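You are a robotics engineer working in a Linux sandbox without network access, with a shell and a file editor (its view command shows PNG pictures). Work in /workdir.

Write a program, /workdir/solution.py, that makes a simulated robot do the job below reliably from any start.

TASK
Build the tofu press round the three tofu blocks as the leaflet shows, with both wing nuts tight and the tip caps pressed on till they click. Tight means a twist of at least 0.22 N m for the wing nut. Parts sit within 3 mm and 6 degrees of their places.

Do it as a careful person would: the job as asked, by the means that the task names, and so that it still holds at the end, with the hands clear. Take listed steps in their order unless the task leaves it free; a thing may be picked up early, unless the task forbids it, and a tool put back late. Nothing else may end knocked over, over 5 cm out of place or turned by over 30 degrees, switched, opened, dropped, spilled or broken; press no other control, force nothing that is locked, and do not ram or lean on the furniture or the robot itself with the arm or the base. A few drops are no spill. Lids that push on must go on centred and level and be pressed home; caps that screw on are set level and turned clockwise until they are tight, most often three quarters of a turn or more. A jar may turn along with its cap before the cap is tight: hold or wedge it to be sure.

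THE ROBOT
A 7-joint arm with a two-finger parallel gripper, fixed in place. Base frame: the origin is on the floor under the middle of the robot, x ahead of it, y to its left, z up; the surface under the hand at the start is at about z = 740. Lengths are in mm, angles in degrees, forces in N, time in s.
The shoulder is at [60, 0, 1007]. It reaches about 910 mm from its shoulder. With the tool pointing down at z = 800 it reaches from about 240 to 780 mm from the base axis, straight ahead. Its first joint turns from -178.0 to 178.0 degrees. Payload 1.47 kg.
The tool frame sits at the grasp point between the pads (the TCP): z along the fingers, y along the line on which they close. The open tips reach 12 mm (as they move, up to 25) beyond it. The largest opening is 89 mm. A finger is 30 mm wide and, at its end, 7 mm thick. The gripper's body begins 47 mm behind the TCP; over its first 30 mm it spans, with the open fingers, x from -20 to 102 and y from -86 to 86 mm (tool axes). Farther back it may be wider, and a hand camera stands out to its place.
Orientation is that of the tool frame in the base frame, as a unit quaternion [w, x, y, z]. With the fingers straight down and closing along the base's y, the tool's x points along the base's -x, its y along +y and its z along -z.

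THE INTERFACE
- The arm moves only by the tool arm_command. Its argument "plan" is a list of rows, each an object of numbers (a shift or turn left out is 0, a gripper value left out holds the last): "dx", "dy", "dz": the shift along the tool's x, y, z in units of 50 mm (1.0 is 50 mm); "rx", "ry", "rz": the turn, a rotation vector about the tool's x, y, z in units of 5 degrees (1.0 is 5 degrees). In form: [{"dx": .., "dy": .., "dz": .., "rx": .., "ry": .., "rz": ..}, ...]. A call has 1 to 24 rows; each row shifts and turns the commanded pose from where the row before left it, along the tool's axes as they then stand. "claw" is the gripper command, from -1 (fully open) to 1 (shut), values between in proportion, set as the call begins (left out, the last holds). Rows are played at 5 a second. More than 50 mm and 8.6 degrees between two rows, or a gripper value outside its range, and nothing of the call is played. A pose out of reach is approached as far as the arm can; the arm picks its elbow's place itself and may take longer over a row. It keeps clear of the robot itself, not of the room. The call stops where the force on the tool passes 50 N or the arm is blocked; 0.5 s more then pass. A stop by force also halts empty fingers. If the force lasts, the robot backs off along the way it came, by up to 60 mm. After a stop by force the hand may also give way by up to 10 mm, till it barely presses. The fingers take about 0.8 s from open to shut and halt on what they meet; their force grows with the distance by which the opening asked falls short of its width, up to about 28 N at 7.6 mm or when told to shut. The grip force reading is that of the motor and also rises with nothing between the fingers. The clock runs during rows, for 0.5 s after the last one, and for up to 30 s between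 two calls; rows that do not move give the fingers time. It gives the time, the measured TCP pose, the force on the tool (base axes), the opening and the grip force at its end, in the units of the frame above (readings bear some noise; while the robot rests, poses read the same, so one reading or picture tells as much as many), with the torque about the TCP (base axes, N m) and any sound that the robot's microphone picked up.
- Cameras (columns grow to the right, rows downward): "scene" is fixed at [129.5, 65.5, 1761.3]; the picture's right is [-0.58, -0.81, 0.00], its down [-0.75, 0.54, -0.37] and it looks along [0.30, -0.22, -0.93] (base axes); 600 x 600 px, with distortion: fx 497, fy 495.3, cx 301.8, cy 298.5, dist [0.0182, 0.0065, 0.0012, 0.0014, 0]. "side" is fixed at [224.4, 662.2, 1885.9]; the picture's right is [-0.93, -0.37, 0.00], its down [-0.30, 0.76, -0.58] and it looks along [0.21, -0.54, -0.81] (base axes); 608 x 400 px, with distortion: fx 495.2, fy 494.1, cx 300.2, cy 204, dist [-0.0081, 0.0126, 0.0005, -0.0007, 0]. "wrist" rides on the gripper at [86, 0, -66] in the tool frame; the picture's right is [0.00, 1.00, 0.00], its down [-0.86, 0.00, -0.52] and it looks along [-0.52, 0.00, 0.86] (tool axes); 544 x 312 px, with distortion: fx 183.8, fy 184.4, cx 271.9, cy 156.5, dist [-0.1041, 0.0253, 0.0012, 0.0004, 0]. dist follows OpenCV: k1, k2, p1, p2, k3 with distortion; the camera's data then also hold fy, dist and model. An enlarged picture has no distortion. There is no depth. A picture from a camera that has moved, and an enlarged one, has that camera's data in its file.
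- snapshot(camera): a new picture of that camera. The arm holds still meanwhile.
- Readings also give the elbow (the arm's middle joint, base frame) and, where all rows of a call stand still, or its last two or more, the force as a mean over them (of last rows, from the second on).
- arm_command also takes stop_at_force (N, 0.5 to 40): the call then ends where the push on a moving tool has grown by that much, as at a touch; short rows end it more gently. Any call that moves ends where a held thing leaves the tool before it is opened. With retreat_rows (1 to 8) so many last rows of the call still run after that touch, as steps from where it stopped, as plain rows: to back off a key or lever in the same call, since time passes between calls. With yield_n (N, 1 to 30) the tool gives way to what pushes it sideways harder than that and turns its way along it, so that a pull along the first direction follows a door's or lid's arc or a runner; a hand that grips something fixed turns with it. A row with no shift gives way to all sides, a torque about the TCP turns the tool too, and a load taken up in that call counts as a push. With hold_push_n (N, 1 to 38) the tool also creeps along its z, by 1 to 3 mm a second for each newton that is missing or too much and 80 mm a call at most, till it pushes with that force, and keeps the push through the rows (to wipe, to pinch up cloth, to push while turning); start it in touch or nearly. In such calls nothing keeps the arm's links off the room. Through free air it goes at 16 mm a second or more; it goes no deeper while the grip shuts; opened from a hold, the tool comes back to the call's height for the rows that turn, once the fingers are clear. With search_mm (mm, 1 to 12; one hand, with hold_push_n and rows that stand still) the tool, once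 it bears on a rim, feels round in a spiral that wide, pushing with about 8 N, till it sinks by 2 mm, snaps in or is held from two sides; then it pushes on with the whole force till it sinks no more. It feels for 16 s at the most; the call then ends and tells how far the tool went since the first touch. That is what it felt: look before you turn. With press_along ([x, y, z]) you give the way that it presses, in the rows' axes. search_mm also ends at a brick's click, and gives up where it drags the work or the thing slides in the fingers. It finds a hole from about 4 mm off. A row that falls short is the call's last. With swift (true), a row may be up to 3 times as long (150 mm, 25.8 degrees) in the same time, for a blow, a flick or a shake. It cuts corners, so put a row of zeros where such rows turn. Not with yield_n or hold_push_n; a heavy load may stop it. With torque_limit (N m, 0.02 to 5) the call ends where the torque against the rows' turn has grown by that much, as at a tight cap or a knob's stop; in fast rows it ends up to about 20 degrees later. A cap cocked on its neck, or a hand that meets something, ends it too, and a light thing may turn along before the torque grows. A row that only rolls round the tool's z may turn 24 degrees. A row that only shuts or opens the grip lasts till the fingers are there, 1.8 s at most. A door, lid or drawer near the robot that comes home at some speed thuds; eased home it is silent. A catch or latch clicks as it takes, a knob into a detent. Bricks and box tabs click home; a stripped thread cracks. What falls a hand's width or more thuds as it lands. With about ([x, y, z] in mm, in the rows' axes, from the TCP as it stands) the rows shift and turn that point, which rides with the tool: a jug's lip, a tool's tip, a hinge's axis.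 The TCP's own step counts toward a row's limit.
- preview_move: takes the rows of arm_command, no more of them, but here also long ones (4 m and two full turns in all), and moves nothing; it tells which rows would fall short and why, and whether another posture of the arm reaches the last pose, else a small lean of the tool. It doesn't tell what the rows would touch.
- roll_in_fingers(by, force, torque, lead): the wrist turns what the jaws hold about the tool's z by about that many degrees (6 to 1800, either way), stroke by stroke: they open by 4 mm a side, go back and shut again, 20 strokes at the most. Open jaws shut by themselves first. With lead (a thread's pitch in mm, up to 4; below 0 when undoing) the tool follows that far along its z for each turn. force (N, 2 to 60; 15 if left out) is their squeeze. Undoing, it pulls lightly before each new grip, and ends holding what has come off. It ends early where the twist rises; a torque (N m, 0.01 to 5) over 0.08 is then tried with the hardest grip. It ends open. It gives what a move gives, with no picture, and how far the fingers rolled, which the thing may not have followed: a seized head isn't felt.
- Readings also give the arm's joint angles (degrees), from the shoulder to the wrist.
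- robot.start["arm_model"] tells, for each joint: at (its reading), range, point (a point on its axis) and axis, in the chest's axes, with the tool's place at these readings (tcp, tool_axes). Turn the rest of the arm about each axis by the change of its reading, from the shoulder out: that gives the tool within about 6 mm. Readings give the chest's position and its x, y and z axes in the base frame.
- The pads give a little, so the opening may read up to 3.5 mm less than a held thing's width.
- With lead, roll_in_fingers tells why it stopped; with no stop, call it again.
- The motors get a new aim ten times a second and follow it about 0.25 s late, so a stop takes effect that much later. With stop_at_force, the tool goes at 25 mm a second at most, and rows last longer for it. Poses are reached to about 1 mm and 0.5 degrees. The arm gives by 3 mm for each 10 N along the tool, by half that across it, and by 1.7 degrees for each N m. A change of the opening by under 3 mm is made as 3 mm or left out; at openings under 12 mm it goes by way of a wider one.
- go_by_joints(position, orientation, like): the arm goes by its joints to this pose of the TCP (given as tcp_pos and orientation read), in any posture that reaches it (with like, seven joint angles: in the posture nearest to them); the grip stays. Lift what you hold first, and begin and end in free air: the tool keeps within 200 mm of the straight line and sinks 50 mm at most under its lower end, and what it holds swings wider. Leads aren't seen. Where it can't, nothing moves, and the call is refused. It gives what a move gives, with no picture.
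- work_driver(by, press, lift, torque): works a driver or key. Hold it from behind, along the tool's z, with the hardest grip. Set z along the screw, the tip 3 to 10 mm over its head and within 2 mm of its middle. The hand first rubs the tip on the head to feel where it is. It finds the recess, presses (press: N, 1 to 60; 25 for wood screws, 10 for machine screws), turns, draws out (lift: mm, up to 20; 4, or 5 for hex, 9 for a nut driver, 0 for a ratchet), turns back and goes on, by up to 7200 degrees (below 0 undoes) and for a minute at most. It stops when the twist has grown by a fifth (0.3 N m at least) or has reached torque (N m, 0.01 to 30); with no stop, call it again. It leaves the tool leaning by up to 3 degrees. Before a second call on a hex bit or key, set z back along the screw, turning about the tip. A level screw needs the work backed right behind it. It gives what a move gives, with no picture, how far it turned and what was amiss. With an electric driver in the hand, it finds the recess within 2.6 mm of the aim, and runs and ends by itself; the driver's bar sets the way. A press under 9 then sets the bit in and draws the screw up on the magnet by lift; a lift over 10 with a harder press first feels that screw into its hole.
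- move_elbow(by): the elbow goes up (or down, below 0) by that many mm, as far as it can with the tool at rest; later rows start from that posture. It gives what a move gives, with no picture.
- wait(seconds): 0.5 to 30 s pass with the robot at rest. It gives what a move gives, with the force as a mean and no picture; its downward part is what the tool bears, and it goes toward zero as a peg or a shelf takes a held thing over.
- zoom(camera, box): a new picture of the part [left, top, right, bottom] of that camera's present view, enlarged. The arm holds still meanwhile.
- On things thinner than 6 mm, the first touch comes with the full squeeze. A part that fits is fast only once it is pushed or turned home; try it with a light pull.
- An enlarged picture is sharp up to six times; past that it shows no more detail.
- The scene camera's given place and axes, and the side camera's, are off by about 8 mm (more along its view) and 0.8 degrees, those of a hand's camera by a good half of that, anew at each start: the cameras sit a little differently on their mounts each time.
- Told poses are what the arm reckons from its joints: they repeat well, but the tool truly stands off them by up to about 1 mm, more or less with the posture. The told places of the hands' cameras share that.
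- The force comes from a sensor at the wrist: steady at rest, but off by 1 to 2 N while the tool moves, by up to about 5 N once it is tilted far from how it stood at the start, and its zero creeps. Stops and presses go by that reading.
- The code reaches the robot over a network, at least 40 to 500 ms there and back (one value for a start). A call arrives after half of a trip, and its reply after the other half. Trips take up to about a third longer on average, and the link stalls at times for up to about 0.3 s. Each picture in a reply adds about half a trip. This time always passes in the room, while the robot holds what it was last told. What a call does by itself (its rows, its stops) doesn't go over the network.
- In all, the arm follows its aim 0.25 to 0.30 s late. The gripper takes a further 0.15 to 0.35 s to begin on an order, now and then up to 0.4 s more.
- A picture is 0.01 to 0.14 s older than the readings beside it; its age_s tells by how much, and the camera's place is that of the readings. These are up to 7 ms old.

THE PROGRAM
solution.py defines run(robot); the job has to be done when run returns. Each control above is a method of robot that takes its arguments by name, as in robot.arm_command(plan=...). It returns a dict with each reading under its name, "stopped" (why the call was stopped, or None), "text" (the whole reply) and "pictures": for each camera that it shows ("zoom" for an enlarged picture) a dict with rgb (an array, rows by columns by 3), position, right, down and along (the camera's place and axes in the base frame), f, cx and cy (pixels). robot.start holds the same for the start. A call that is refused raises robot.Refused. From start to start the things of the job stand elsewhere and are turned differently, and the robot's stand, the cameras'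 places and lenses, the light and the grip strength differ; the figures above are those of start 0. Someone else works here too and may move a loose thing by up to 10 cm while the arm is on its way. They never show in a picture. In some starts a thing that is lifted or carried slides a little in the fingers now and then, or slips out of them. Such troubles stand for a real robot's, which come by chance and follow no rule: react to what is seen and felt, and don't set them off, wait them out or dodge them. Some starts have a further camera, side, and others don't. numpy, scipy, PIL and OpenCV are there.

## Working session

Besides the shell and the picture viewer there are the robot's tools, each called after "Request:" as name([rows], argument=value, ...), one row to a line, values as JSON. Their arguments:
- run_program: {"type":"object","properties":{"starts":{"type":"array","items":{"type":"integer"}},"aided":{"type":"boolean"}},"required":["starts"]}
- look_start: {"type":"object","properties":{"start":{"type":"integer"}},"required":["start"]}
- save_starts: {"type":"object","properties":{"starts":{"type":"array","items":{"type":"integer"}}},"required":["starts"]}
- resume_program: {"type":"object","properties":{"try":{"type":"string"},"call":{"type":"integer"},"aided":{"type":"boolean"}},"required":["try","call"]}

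Start 0 reads:
clock: 0.0
tcp_pos: [199.1, -298.8, 991.6]
orientation: [0.001, 0.0, 1.0, 0.0]
wrist_force: [0.0, 0.0, 0.0]
torque: [0.0, 0.0, 0.0]
grip_width: 88.8
grasp_force: 0.0
joint angles: [-65.3, -28.5, 0.2, 139.6, 0.2, 68.9, 114.8]
elbow: [20.8, 84.9, 1289.0]
chest position: [-0.0, -0.1, 1007.1]
chest axes: [[1.0, 0.0004, 0.0], [-0.0004, 1.0, 0.0], [0.0, 0.0, 1.0]]
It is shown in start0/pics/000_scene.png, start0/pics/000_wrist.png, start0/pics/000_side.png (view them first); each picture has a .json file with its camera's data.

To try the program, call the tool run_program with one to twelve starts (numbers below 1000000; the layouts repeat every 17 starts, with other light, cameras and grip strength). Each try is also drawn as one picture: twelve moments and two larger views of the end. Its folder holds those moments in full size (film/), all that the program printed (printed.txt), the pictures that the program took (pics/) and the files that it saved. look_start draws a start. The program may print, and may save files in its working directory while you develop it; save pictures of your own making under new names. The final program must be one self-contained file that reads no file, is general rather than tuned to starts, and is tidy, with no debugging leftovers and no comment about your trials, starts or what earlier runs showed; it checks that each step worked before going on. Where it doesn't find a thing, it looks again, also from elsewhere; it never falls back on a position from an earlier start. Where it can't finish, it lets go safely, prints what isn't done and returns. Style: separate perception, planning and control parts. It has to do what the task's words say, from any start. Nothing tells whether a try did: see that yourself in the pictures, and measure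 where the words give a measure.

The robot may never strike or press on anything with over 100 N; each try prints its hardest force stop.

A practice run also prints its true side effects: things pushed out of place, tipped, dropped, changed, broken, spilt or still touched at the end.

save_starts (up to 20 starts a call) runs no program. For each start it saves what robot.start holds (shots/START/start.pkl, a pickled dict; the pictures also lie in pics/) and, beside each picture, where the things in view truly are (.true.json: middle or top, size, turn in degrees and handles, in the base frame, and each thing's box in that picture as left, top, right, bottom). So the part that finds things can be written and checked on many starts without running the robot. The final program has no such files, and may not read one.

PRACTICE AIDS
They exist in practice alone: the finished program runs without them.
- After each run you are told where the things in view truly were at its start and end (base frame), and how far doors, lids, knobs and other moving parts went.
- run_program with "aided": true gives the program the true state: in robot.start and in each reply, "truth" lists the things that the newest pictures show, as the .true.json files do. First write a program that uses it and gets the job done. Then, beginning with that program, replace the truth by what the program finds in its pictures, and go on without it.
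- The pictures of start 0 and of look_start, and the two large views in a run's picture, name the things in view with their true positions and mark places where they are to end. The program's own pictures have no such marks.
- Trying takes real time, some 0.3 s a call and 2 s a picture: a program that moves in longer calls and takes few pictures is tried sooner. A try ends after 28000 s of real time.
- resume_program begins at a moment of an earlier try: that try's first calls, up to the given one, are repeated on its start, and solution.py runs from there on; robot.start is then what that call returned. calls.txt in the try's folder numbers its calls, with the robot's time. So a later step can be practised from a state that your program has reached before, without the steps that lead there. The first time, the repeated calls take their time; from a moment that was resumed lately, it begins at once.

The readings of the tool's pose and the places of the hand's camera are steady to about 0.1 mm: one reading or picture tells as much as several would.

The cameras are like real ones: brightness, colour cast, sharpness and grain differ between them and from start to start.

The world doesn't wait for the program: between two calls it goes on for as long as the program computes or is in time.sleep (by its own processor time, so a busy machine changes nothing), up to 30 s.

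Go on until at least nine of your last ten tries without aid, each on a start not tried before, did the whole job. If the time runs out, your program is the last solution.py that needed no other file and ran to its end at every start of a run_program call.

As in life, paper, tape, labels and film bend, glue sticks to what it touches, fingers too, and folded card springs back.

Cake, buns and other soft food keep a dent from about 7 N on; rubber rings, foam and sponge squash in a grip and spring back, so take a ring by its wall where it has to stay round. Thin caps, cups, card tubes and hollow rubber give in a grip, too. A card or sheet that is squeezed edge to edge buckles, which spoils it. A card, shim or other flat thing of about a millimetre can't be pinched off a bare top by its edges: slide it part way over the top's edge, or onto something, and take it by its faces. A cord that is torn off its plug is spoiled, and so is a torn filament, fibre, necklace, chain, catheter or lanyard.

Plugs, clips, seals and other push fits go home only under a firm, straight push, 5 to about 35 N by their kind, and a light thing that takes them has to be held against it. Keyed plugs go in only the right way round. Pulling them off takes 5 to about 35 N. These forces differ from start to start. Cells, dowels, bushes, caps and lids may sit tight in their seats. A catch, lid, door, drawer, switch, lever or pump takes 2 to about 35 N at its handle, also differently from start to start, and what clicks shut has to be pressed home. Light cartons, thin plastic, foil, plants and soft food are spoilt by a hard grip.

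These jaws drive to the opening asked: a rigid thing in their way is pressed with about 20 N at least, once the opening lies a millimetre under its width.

```bash
cd /workdir && ls -laR . | head -50 && cat start0/pics/*.json; nproc; free -g; python3 -c "import cv2, scipy, numpy; print(cv2.__version__, scipy.__version__, numpy.__version__)"
```

```text
.:
total 16
drwxr-xr-x  4 agent agent 4096 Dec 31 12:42 .
drwxr-xr-x 22 root  root  4096 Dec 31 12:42 ..
drwxr-xr-x  2 agent agent 4096 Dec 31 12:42 pics
drwxr-xr-x  3 agent agent 4096 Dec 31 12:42 start0

./pics:
total 8
drwxr-xr-x 2 agent agent 4096 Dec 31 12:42 .
drwxr-xr-x 4 agent agent 4096 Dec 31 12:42 ..

./start0:
total 12
drwxr-xr-x 3 agent agent 4096 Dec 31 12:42 .
drwxr-xr-x 4 agent agent 4096 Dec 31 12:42 ..
drwxr-xr-x 2 agent agent 4096 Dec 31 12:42 pics

./start0/pics:
total 1112
drwxr-xr-x 2 agent agent   4096 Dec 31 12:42 .
drwxr-xr-x 3 agent agent   4096 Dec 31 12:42 ..
-rw-r--r-- 1 agent agent    273 Jan  1  1970 000_scene.json
-rw-r--r-- 1 agent agent 528668 Jan  1  1970 000_scene.png
-rw-r--r-- 1 agent agent    272 Jan  1  1970 000_side.json
-rw-r--r-- 1 agent agent 356003 Jan  1  1970 000_side.png
-rw-r--r-- 1 agent agent    269 Jan  1  1970 000_wrist.json
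-rw-r--r-- 1 agent agent 226608 Jan  1  1970 000_wrist.png
{"position": [129.5, 65.5, 1761.3], "right": [-0.5836, -0.8121, 0.0], "down": [-0.7548, 0.5425, -0.3687], "along": [0.2994, -0.2152, -0.9296], "f": 497.0, "cx": 301.8, "cy": 298.5, "fy": 495.3, "dist": [0.0182, 0.0065, 0.0012, 0.0014, 0], "model": "radial", "age_s": 0.088}{"position": [224.4, 662.2, 1885.9], "right": [-0.9295, -0.3688, 0.0], "down": [-0.3, 0.7559, -0.582], "along": [0.2147, -0.5409, -0.8132], "f": 495.2, "cx": 300.2, "cy": 204.0, "fy": 494.1, "dist": [-0.0081, 0.0126, 0.0005, -0.0007, 0], "model": "radial", "age_s": 0.089}{"position": [113.3, -299.3, 1058.2], "right": [0.0006, 1.0, 0.0008], "down": [0.855, -0.0009, 0.5186], "along": [0.5186, 0.0003, -0.855], "f": 183.8, "cx": 271.9, "cy": 156.5, "fy": 184.4, "dist": [-0.1041, 0.0253, 0.0012, 0.0004, 0], "model": "radial", "age_s": 0.12}2
               total        used        free      shared  buff/cache   available
Mem:               3           0           3           0           0           3
Swap:              0           0           0
4.12.0 1.16.1 2.3.5
```

View /workdir/start0/pics/000_scene.png

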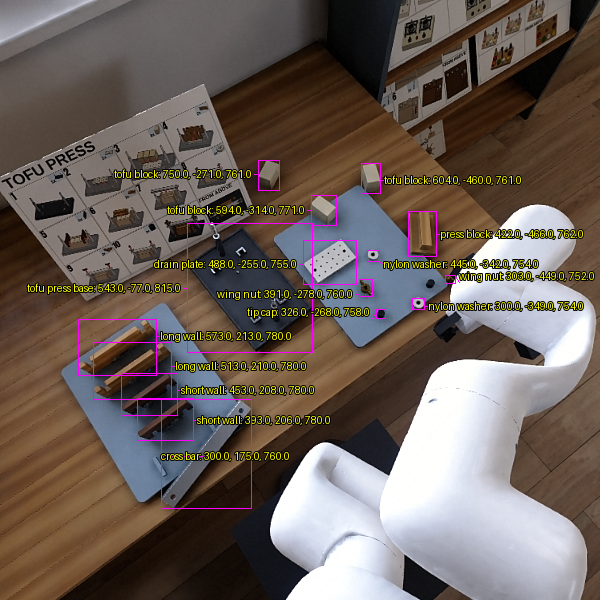

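View /workdir/start0/pics/000_wrist.png

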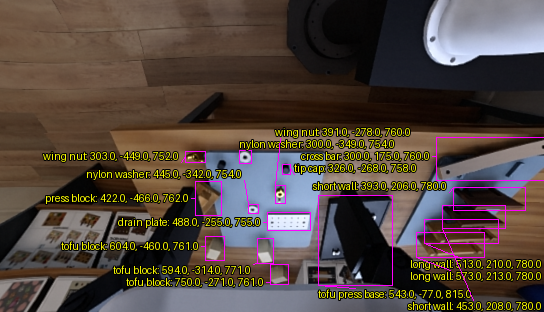

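View /workdir/start0/pics/000_side.png

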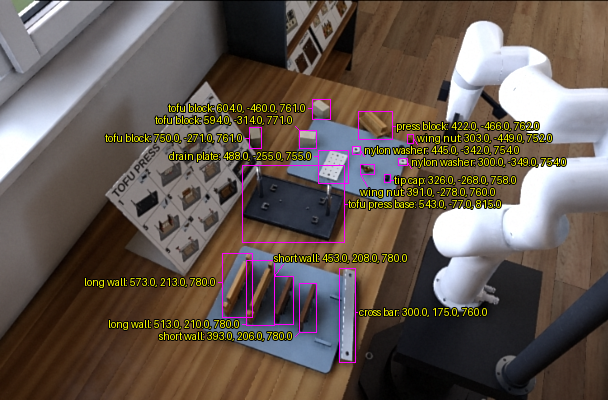

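Request:
save_starts(starts=[0,1,2,3,4,5,6,7,8,9,10,11,12,13,14,15,16])

```text
shots/0: start.pkl, pics/000_scene.true.json, pics/000_wrist.true.json, pics/000_side.true.json
shots/1: start.pkl, pics/000_scene.true.json, pics/000_wrist.true.json, pics/000_side.true.json
shots/2: start.pkl, pics/000_scene.true.json, pics/000_wrist.true.json, pics/000_side.true.json
shots/3: start.pkl, pics/000_scene.true.json, pics/000_wrist.true.json, pics/000_side.true.json
shots/4: start.pkl, pics/000_scene.true.json, pics/000_wrist.true.json, pics/000_side.true.json
shots/5: start.pkl, pics/000_scene.true.json, pics/000_wrist.true.json, pics/000_side.true.json
shots/6: start.pkl, pics/000_scene.true.json, pics/000_wrist.true.json, pics/000_side.true.json
shots/7: start.pkl, pics/000_scene.true.json, pics/000_wrist.true.json, pics/000_side.true.json
shots/8: start.pkl, pics/000_scene.true.json, pics/000_wrist.true.json, pics/000_side.true.json
shots/9: start.pkl, pics/000_scene.true.json, pics/000_wrist.true.json, pics/000_side.true.json
shots/10: start.pkl, pics/000_scene.true.json, pics/000_wrist.true.json, pics/000_side.true.json
shots/11: start.pkl, pics/000_scene.true.json, pics/000_wrist.true.json, pics/000_side.true.json
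shots/12: start.pkl, pics/000_scene.true.json, pics/000_wrist.true.json, pics/000_side.true.json
shots/13: start.pkl, pics/000_scene.true.json, pics/000_wrist.true.json, pics/000_side.true.json
shots/14: start.pkl, pics/000_scene.true.json, pics/000_wrist.true.json, pics/000_side.true.json
shots/15: start.pkl, pics/000_scene.true.json, pics/000_wrist.true.json, pics/000_side.true.json
shots/16: start.pkl, pics/000_scene.true.json, pics/000_wrist.true.json, pics/000_side.true.json
```

```bash
cd /workdir && cat > solution.py <<'EOF'
def run(robot):
    print(robot.start.keys())
    print(robot.start['text'])
    print(robot.start['arm_model'])
    print(robot.start.get('truth'))
    for box in ([0,80,260,310],[0,140,100,240],[70,110,170,210],[140,80,240,180],[30,200,130,300],[100,170,200,270],[160,140,260,240]):
        r = robot.zoom(camera='scene', box=box)
        print(r['text'])
    for box in ([100,80,270,290],[230,150,350,250],[200,240,370,380],[280,90,430,200]):
        r = robot.zoom(camera='side', box=box)
    for box in ([180,215,320,355],[60,300,260,510],[290,200,470,350]):
        r = robot.zoom(camera='scene', box=box)
    print(dir(robot))
EOF
```

```text
(no output)
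```

Request:
run_program(starts=[0], aided=true)

```text
start 0: the program ran to its end; ended at 9 s after 14 calls; force stops 0; side effects: none; picture: runs/002_start0/film.png
truly, at the start (base frame, mm): tofu press base middle [543.0, -77.0, 815.0], turned 3.0 degrees; drain plate middle [488.0, -255.0, 755.0], turned -90.0 degrees; tofu block middle [594.0, -314.0, 771.0], turned 104.0 degrees; tofu block middle [750.0, -271.0, 761.0], turned -149.0 degrees; tofu block middle [604.0, -460.0, 761.0], turned -114.0 degrees; long wall middle [513.0, 210.0, 780.0], turned -88.0 degrees; short wall middle [393.0, 206.0, 780.0], turned -88.0 degrees; long wall middle [573.0, 213.0, 780.0], turned -88.0 degrees; short wall middle [453.0, 208.0, 780.0], turned -88.0 degrees; press block middle [422.0, -466.0, 762.0], turned 142.0 degrees; cross bar middle [300.0, 175.0, 760.0], turned 107.0 degrees; nylon washer middle [445.0, -342.0, 754.0], turned 37.0 degrees; nylon washer middle [300.0, -349.0, 754.0], turned 161.0 degrees; wing nut middle [303.0, -449.0, 752.0], turned 85.0 degrees; tip cap middle [326.0, -268.0, 758.0], turned 117.0 degrees; wing nut middle [391.0, -278.0, 760.0], turned 176.0 degrees
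truly, at the end (base frame, mm): tofu press base middle [543.0, -77.0, 815.0], turned 3.0 degrees; drain plate middle [488.0, -255.0, 755.0], turned -90.0 degrees; tofu block middle [594.0, -314.0, 771.0], turned 104.0 degrees; tofu block middle [750.0, -271.0, 761.0], turned -149.0 degrees; tofu block middle [604.0, -460.0, 761.0], turned -114.0 degrees; long wall middle [513.0, 210.0, 780.0], turned -88.0 degrees; short wall middle [393.0, 206.0, 780.0], turned -88.0 degrees; long wall middle [573.0, 213.0, 780.0], turned -88.0 degrees; short wall middle [453.0, 208.0, 780.0], turned -88.0 degrees; press block middle [422.0, -466.0, 762.0], turned 142.0 degrees; cross bar middle [300.0, 175.0, 760.0], turned 107.0 degrees; nylon washer middle [445.0, -342.0, 754.0], turned 37.0 degrees; nylon washer middle [300.0, -349.0, 754.0], turned 161.0 degrees; wing nut middle [303.0, -449.0, 752.0], turned 85.0 degrees; tip cap middle [326.0, -268.0, 758.0], turned 117.0 degrees; wing nut middle [391.0, -278.0, 760.0], turned 176.0 degrees
.0]}, {'name': 'tofu block', 'centre': [604.0, -460.0, 761.0], 'size': [31.0, 50.0, 42.0], 'yaw': -114.0, 'tilt': 0, 'foot_top_z': [740.0, 782.0]}, {'name': 'long wall', 'centre': [513.0, 210.0, 780.0], 'size': [150.0, 10.0, 60.0], 'yaw': -88.0, 'tilt': 0, 'foot_top_z': [750.0, 810.0]}, {'name': 'short wall', 'centre': [393.0, 206.0, 780.0], 'size': [102.0, 10.0, 60.0], 'yaw': -88.0, 'tilt': 0, 'foot_top_z': [750.0, 810.0]}, {'name': 'long wall', 'centre': [573.0, 213.0, 780.0], 'size': [150.0, 10.0, 60.0], 'yaw': -88.0, 'tilt': 0, 'foot_top_z': [750.0, 810.0]}, {'name': 'short wall', 'centre': [453.0, 208.0, 780.0], 'size': [102.0, 10.0, 60.0], 'yaw': -88.0, 'tilt': 0, 'foot_top_z': [750.0, 810.0]}, {'name': 'press block', 'centre': [422.0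, -466.0, 762.0], 'size': [104.0, 56.0, 32.0], 'yaw': 142.0, 'tilt': 7, 'foot_top_z': [740.0, 785.0]}, {'name': 'cross bar', 'centre': [300.0, 175.0, 760.0], 'size': [226.0, 28.0, 12.0], 'yaw': 107.0, 'tilt': 29, 'foot_top_z': [740.0, 779.0]}, {'name': 'nylon washer', 'centre': [445.0, -342.0, 754.0], 'size': [23.0, 23.0, 8.0], 'yaw': 37.0, 'tilt': 0, 'foot_top_z': [750.0, 758.0]}, {'name': 'nylon washer', 'centre': [300.0, -349.0, 754.0], 'size': [23.0, 23.0, 8.0], 'yaw': 161.0, 'tilt': 0, 'foot_top_z': [750.0, 758.0]}, {'name': 'wing nut', 'centre': [303.0, -449.0, 752.0], 'size': [41.0, 17.0, 20.0], 'yaw': 85.0, 'tilt': 17, 'foot_top_z': [736.0, 768.0]}, {'name': 'tip cap', 'centre': [326.0, -268.0, 758.0], 'size': [16.0, 16.0, 16.0], 'yaw': 117.0, 'tilt': 0, 'foot_top_z': [750.0, 766.0]}, {'name': 'wing nut', 'centre': [391.0, -278.0, 760.0], 'size': [41.0, 17.0, 20.0], 'yaw': 176.0, 'tilt': 0, 'foot_top_z': [750.0, 770.0]}]
2.32 times; it has an f, cx and cy of its own
5.99 times; it has an f, cx and cy of its own
5.99 times; it has an f, cx and cy of its own
6.00 times; it has an f, cx and cy of its own
5.99 times; it has an f, cx and cy of its own
5.98 times; it has an f, cx and cy of its own
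5.99 times; it has an f, cx and cy of its own
['Refused', '__class__', '__copy__', '__deepcopy__', '__delattr__', '__dict__', '__dir__', '__doc__', '__eq__', '__firstlineno__', '__format__', '__ge__', '__getattr__', '__getattribute__', '__getstate__', '__gt__', '__hash__', '__init__', '__init_subclass__', '__le__', '__lt__', '__module__', '__ne__', '__new__', '__reduce__', '__reduce_ex__', '__repr__', '__setattr__', '__sizeof__', '__static_attributes__', '__str__', '__subclasshook__', '__weakref__', '_answer', '_n', 'start']
```

```bash
cd /workdir && ls -R runs | head -80; cat runs/002_start0/printed.txt; cat runs/002_start0/calls.txt; cat shots/0/pics/000_scene.true.json
```

```text
runs:
002_start0

runs/002_start0:
calls.txt
film
film.png
pics
printed.txt
solution.py

runs/002_start0/film:
00_0s.png
01_0s.png
02_0s.png
03_5s.png
04_5s.png
05_5s.png
06_5s.png
07_5s.png
08_5s.png
09_9s.png
10_9s.png
11_9s.png

runs/002_start0/pics:
000_scene.json
000_scene.png
000_side.json
000_side.png
000_wrist.json
000_wrist.png
001_zoom.json
001_zoom.png
002_zoom.json
002_zoom.png
003_zoom.json
003_zoom.png
004_zoom.json
004_zoom.png
005_zoom.json
005_zoom.png
006_zoom.json
006_zoom.png
007_zoom.json
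007_zoom.png
008_zoom.json
008_zoom.png
009_zoom.json
009_zoom.png
011_zoom.json
011_zoom.png
012_zoom.json
012_zoom.png
013_zoom.json
013_zoom.png
014_zoom.json
014_zoom.png
015_zoom.json
015_zoom.png
dict_keys(['stopped', 'text', 'clock', 'tcp_pos', 'orientation', 'wrist_force', 'torque', 'grip_width', 'grasp_force', 'joint angles', 'elbow', 'chest position', 'chest axes', 'truth', 'pictures', 'arm_model'])
clock: 0.0
tcp_pos: [199.1, -298.8, 991.6]
orientation: [0.001, 0.0, 1.0, 0.0]
wrist_force: [0.0, 0.0, 0.0]
torque: [0.0, 0.0, 0.0]
grip_width: 88.8
grasp_force: 0.0
joint angles: [-65.3, -28.5, 0.2, 139.6, 0.2, 68.9, 114.8]
elbow: [20.8, 84.9, 1289.0]
chest position: [-0.0, -0.1, 1007.1]
chest axes: [[1.0, 0.0004, 0.0], [-0.0004, 1.0, 0.0], [0.0, 0.0, 1.0]]
{'at': [-65.3, -28.54, 0.18, 139.64, 0.17, 68.9, 114.85], 'range': [[-175.0, 175.0], [-116.0, 118.0], [-175.0, 175.0], [-3.0, 181.0], [-175.0, 175.0], [-95.0, 178.0], [-175.0, 175.0]], 'point': [[60.0, 0.0, 0.0], [60.0, 0.0, 0.0], [1.5, 127.2, 257.4], [20.9, 85.4, 282.5], [166.9, -229.9, 231.5], [166.9, -229.9, 231.5], [198.9, -298.9, 134.5]], 'axis': [[0.0, 0.0, 1.0], [0.9085, 0.4179, 0.0], [-0.1997, 0.4341, 0.8785], [0.9073, 0.4205, -0.0015], [0.3918, -0.8467, -0.36], [0.9077, 0.4195, 0.0012], [0.0011, 0.0005, -1.0]], 'slides': [False, False, False, False, False, False, False], 'tcp': [199.1, -298.8, -15.3], 'tool_axes': [[-1.0, 0.0008, -0.0011], [0.0008, 1.0, 0.0005], [0.0011, 0.0005, -1.0]]}
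[{'name': 'tofu press base', 'centre': [543.0, -77.0, 815.0], 'size': [250.0, 150.0, 150.0], 'yaw': 3.0, 'tilt': 0, 'foot_top_z': [740.0, 890.0]}, {'name': 'drain plate', 'centre': [488.0, -255.0, 755.0], 'size': [104.0, 56.0, 10.0], 'yaw': -90.0, 'tilt': 0, 'foot_top_z': [750.0, 760.0]}, {'name': 'tofu block', 'centre': [594.0, -314.0, 771.0], 'size': [31.0, 50.0, 42.0], 'yaw': 104.0, 'tilt': 0, 'foot_top_z': [750.0, 792.0]}, {'name': 'tofu block', 'centre': [750.0, -271.0, 761.0], 'size': [31.0, 50.0, 42.0], 'yaw': -149.0, 'tilt': 0, 'foot_top_z': [740.0, 782.0]}, {'name': 'tofu block', 'centre': [604.0, -460.0, 761.0], 'size': [31.0, 50.0, 42.0], 'yaw': -114.0, 'tilt': 0, 'foot_top_z': [740.0, 782.0]}, {'name': 'long wall', 'centre': [513.0, 210.0, 780.0], 'size': [150.0, 10.0, 60.0], 'yaw': -88.0, 'tilt': 0, 'foot_top_z': [750.0, 810.0]}, {'name': 'short wall', 'centre': [393.0, 206.0, 780.0], 'size': [102.0, 10.0, 60.0], 'yaw': -88.0, 'tilt': 0, 'foot_top_z': [750.0, 810.0]}, {'name': 'long wall', 'centre': [573.0, 213.0, 780.0], 'size': [150.0, 10.0, 60.0], 'yaw': -88.0, 'tilt': 0, 'foot_top_z': [750.0, 810.0]}, {'name': 'short wall', 'centre': [453.0, 208.0, 780.0], 'size': [102.0, 10.0, 60.0], 'yaw': -88.0, 'tilt': 0, 'foot_top_z': [750.0, 810.0]}, {'name': 'press block', 'centre': [422.0, -466.0, 762.0], 'size': [104.0, 56.0, 32.0], 'yaw': 142.0, 'tilt': 7, 'foot_top_z': [740.0, 785.0]}, {'name': 'cross bar', 'centre': [300.0, 175.0, 760.0], 'size': [226.0, 28.0, 12.0], 'yaw': 107.0, 'tilt': 29, 'foot_top_z': [740.0, 779.0]}, {'name': 'nylon washer', 'centre': [445.0, -342.0, 754.0], 'size': [23.0, 23.0, 8.0], 'yaw': 37.0, 'tilt': 0, 'foot_top_z': [750.0, 758.0]}, {'name': 'nylon washer', 'centre': [300.0, -349.0, 754.0], 'size': [23.0, 23.0, 8.0], 'yaw': 161.0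, 'tilt': 0, 'foot_top_z': [750.0, 758.0]}, {'name': 'wing nut', 'centre': [303.0, -449.0, 752.0], 'size': [41.0, 17.0, 20.0], 'yaw': 85.0, 'tilt': 17, 'foot_top_z': [736.0, 768.0]}, {'name': 'tip cap', 'centre': [326.0, -268.0, 758.0], 'size': [16.0, 16.0, 16.0], 'yaw': 117.0, 'tilt': 0, 'foot_top_z': [750.0, 766.0]}, {'name': 'wing nut', 'centre': [391.0, -278.0, 760.0], 'size': [41.0, 17.0, 20.0], 'yaw': 176.0, 'tilt': 0, 'foot_top_z': [750.0, 770.0]}]
2.32 times; it has an f, cx and cy of its own
5.99 times; it has an f, cx and cy of its own
5.99 times; it has an f, cx and cy of its own
6.00 times; it has an f, cx and cy of its own
5.99 times; it has an f, cx and cy of its own
5.98 times; it has an f, cx and cy of its own
5.99 times; it has an f, cx and cy of its own
['Refused', '__class__', '__copy__', '__deepcopy__', '__delattr__', '__dict__', '__dir__', '__doc__', '__eq__', '__firstlineno__', '__format__', '__ge__', '__getattr__', '__getattribute__', '__getstate__', '__gt__', '__hash__', '__init__', '__init_subclass__', '__le__', '__lt__', '__module__', '__ne__', '__new__', '__reduce__', '__reduce_ex__', '__repr__', '__setattr__', '__sizeof__', '__static_attributes__', '__str__', '__subclasshook__', '__weakref__', '_answer', '_n', 'start']
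1 0.3 s zoom
2 0.9 s zoom
3 1.5 s zoom
4 2.2 s zoom
5 2.8 s zoom
6 3.4 s zoom
7 4.1 s zoom
8 4.7 s zoom
9 5.3 s zoom
10 6.0 s zoom
11 6.7 s zoom
12 7.3 s zoom
13 8.0 s zoom
14 8.6 s zoom
{"time_s": 0.0, "things": [{"name": "tofu press base", "centre": [543.0, -77.0, 815.0], "size": [250.0, 150.0, 150.0], "yaw": 3.0, "tilt": 0, "foot_top_z": [740.0, 890.0], "box": [187, 223, 312, 352]}, {"name": "drain plate", "centre": [488.0, -255.0, 755.0], "size": [104.0, 56.0, 10.0], "yaw": -90.0, "tilt": 0, "foot_top_z": [750.0, 760.0], "box": [303, 240, 356, 284]}, {"name": "tofu block", "centre": [594.0, -314.0, 771.0], "size": [31.0, 50.0, 42.0], "yaw": 104.0, "tilt": 0, "foot_top_z": [750.0, 792.0], "box": [311, 195, 336, 225]}, {"name": "tofu block", "centre": [750.0, -271.0, 761.0], "size": [31.0, 50.0, 42.0], "yaw": -149.0, "tilt": 0, "foot_top_z": [740.0, 782.0], "box": [258, 160, 279, 190]}, {"name": "tofu block", "centre": [604.0, -460.0, 761.0], "size": [31.0, 50.0, 42.0], "yaw": -114.0, "tilt": 0, "foot_top_z": [740.0, 782.0], "box": [361, 163, 380, 193]}, {"name": "long wall", "centre": [513.0, 210.0, 780.0], "size": [150.0, 10.0, 60.0], "yaw": -88.0, "tilt": 0, "foot_top_z": [750.0, 810.0], "box": [93, 342, 171, 399]}, {"name": "short wall", "centre": [393.0, 206.0, 780.0], "size": [102.0, 10.0, 60.0], "yaw": -88.0, "tilt": 0, "foot_top_z": [750.0, 810.0], "box": [137, 398, 193, 440]}, {"name": "long wall", "centre": [573.0, 213.0, 780.0], "size": [150.0, 10.0, 60.0], "yaw": -88.0, "tilt": 0, "foot_top_z": [750.0, 810.0], "box": [78, 319, 156, 375]}, {"name": "short wall", "centre": [453.0, 208.0, 780.0], "size": [102.0, 10.0, 60.0], "yaw": -88.0, "tilt": 0, "foot_top_z": [750.0, 810.0], "box": [121, 373, 177, 415]}, {"name": "press block", "centre": [422.0, -466.0, 762.0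], "size": [104.0, 56.0, 32.0], "yaw": 142.0, "tilt": 7, "foot_top_z": [740.0, 785.0], "box": [408, 211, 436, 256]}, {"name": "cross bar", "centre": [300.0, 175.0, 760.0], "size": [226.0, 28.0, 12.0], "yaw": 107.0, "tilt": 29, "foot_top_z": [740.0, 779.0], "box": [161, 399, 251, 508]}, {"name": "nylon washer", "centre": [445.0, -342.0, 754.0], "size": [23.0, 23.0, 8.0], "yaw": 37.0, "tilt": 0, "foot_top_z": [750.0, 758.0], "box": [367, 250, 379, 261]}, {"name": "nylon washer", "centre": [300.0, -349.0, 754.0], "size": [23.0, 23.0, 8.0], "yaw": 161.0, "tilt": 0, "foot_top_z": [750.0, 758.0], "box": [412, 298, 424, 309]}, {"name": "wing nut", "centre": [303.0, -449.0, 752.0], "size": [41.0, 17.0, 20.0], "yaw": 85.0, "tilt": 17, "foot_top_z": [736.0, 768.0], "box": [445, 275, 455, 283]}, {"name": "tip cap", "centre": [326.0, -268.0, 758.0], "size": [16.0, 16.0, 16.0], "yaw": 117.0, "tilt": 0, "foot_top_z": [750.0, 766.0], "box": [376, 309, 385, 318]}, {"name": "wing nut", "centre": [391.0, -278.0, 760.0], "size": [41.0, 17.0, 20.0], "yaw": 176.0, "tilt": 0, "foot_top_z": [750.0, 770.0], "box": [359, 279, 372, 296]}]}
```

View /workdir/runs/002_start0/film.png

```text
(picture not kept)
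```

View /workdir/runs/002_start0/pics/001_zoom.png

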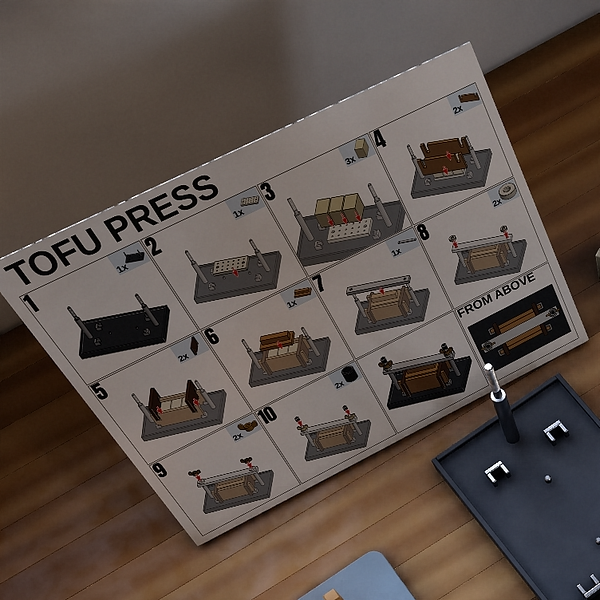

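```bash
cd /workdir && mkdir -p tools && cat > tools/montage.py <<'EOF'
import sys, cv2, numpy as np
def montage(files, out, cols, w=None, label=True):
    ims=[cv2.imread(f) if isinstance(f,str) else f for f in files]
    if w: ims=[cv2.resize(i,(w,int(i.shape[0]*w/i.shape[1])),interpolation=cv2.INTER_AREA) for i in ims]
    H=max(i.shape[0] for i in ims); W=max(i.shape[1] for i in ims)
    rows=(len(ims)+cols-1)//cols
    o=np.zeros((rows*H,cols*W,3),np.uint8)
    for k,i in enumerate(ims):
        i=i.copy()
        if label and isinstance(files[k],str): cv2.putText(i,'/'.join(files[k].split('/')[-3:]).replace('pics/','').replace('.png',''),(3,12),0,0.4,(0,255,255),1)
        o[k//cols*H:k//cols*H+i.shape[0],k%cols*W:k%cols*W+i.shape[1]]=i
    cv2.imwrite(out,o)
if __name__=='__main__':
    montage(sys.argv[4:],sys.argv[1],int(sys.argv[2]),int(sys.argv[3]) or None)
EOF
python3 tools/montage.py /tmp/m.png 3 0 runs/002_start0/pics/00[2-7]_zoom.png
```

```text
(no output)
```

View /tmp/m.png

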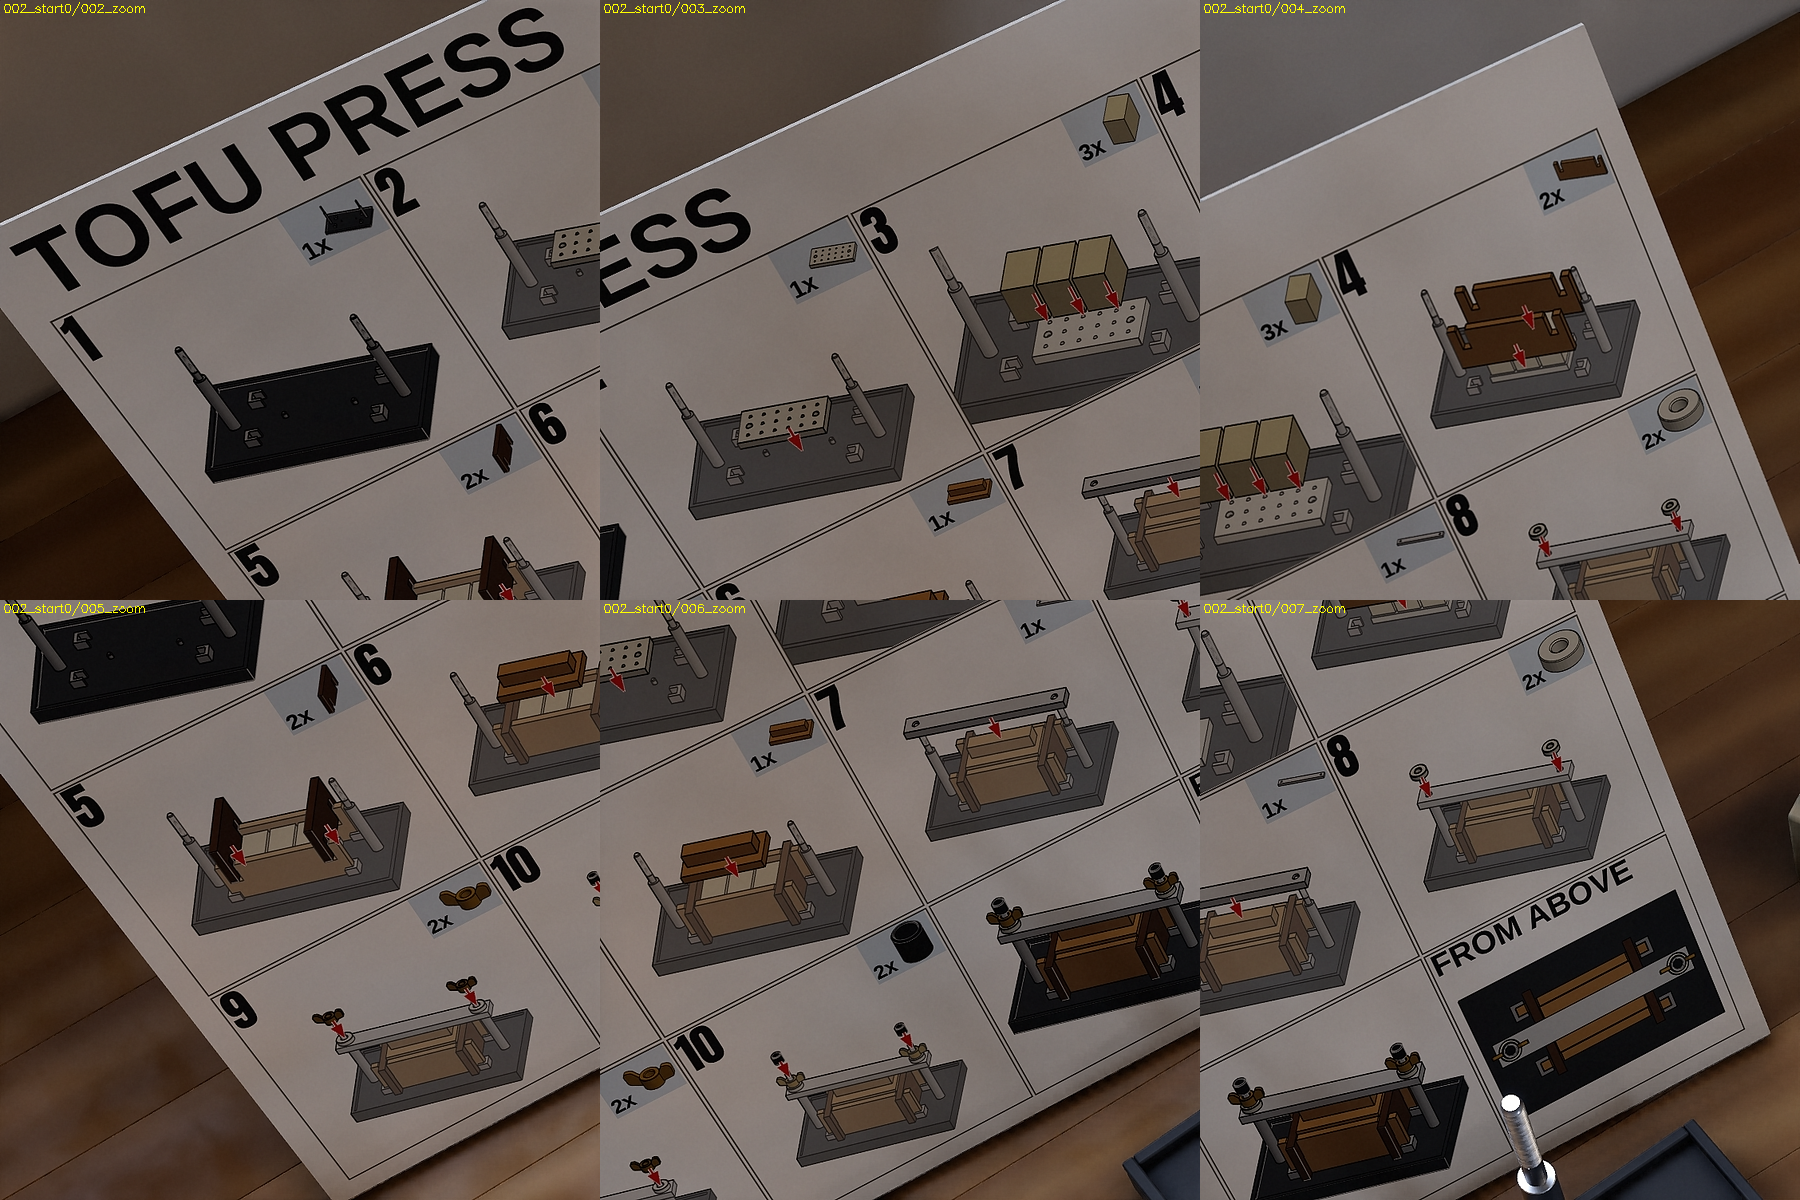

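```bash
cd /workdir && python3 tools/montage.py /tmp/m.png 3 0 runs/002_start0/pics/009_zoom.png runs/002_start0/pics/01[1-5]_zoom.png; python3 tools/montage.py /tmp/m2.png 3 0 shots/{1,2,3,4,5,6}/pics/000_scene.png; cat runs/002_start0/pics/013_zoom.json
```

```text
{"position": [129.5, 65.5, 1761.3], "right": [-0.5836, -0.8121, 0.0], "down": [-0.7548, 0.5425, -0.3687], "along": [0.2994, -0.2152, -0.9296], "f": 2122.8, "cx": 521.1, "cy": 357.9, "age_s": 0.11}
```

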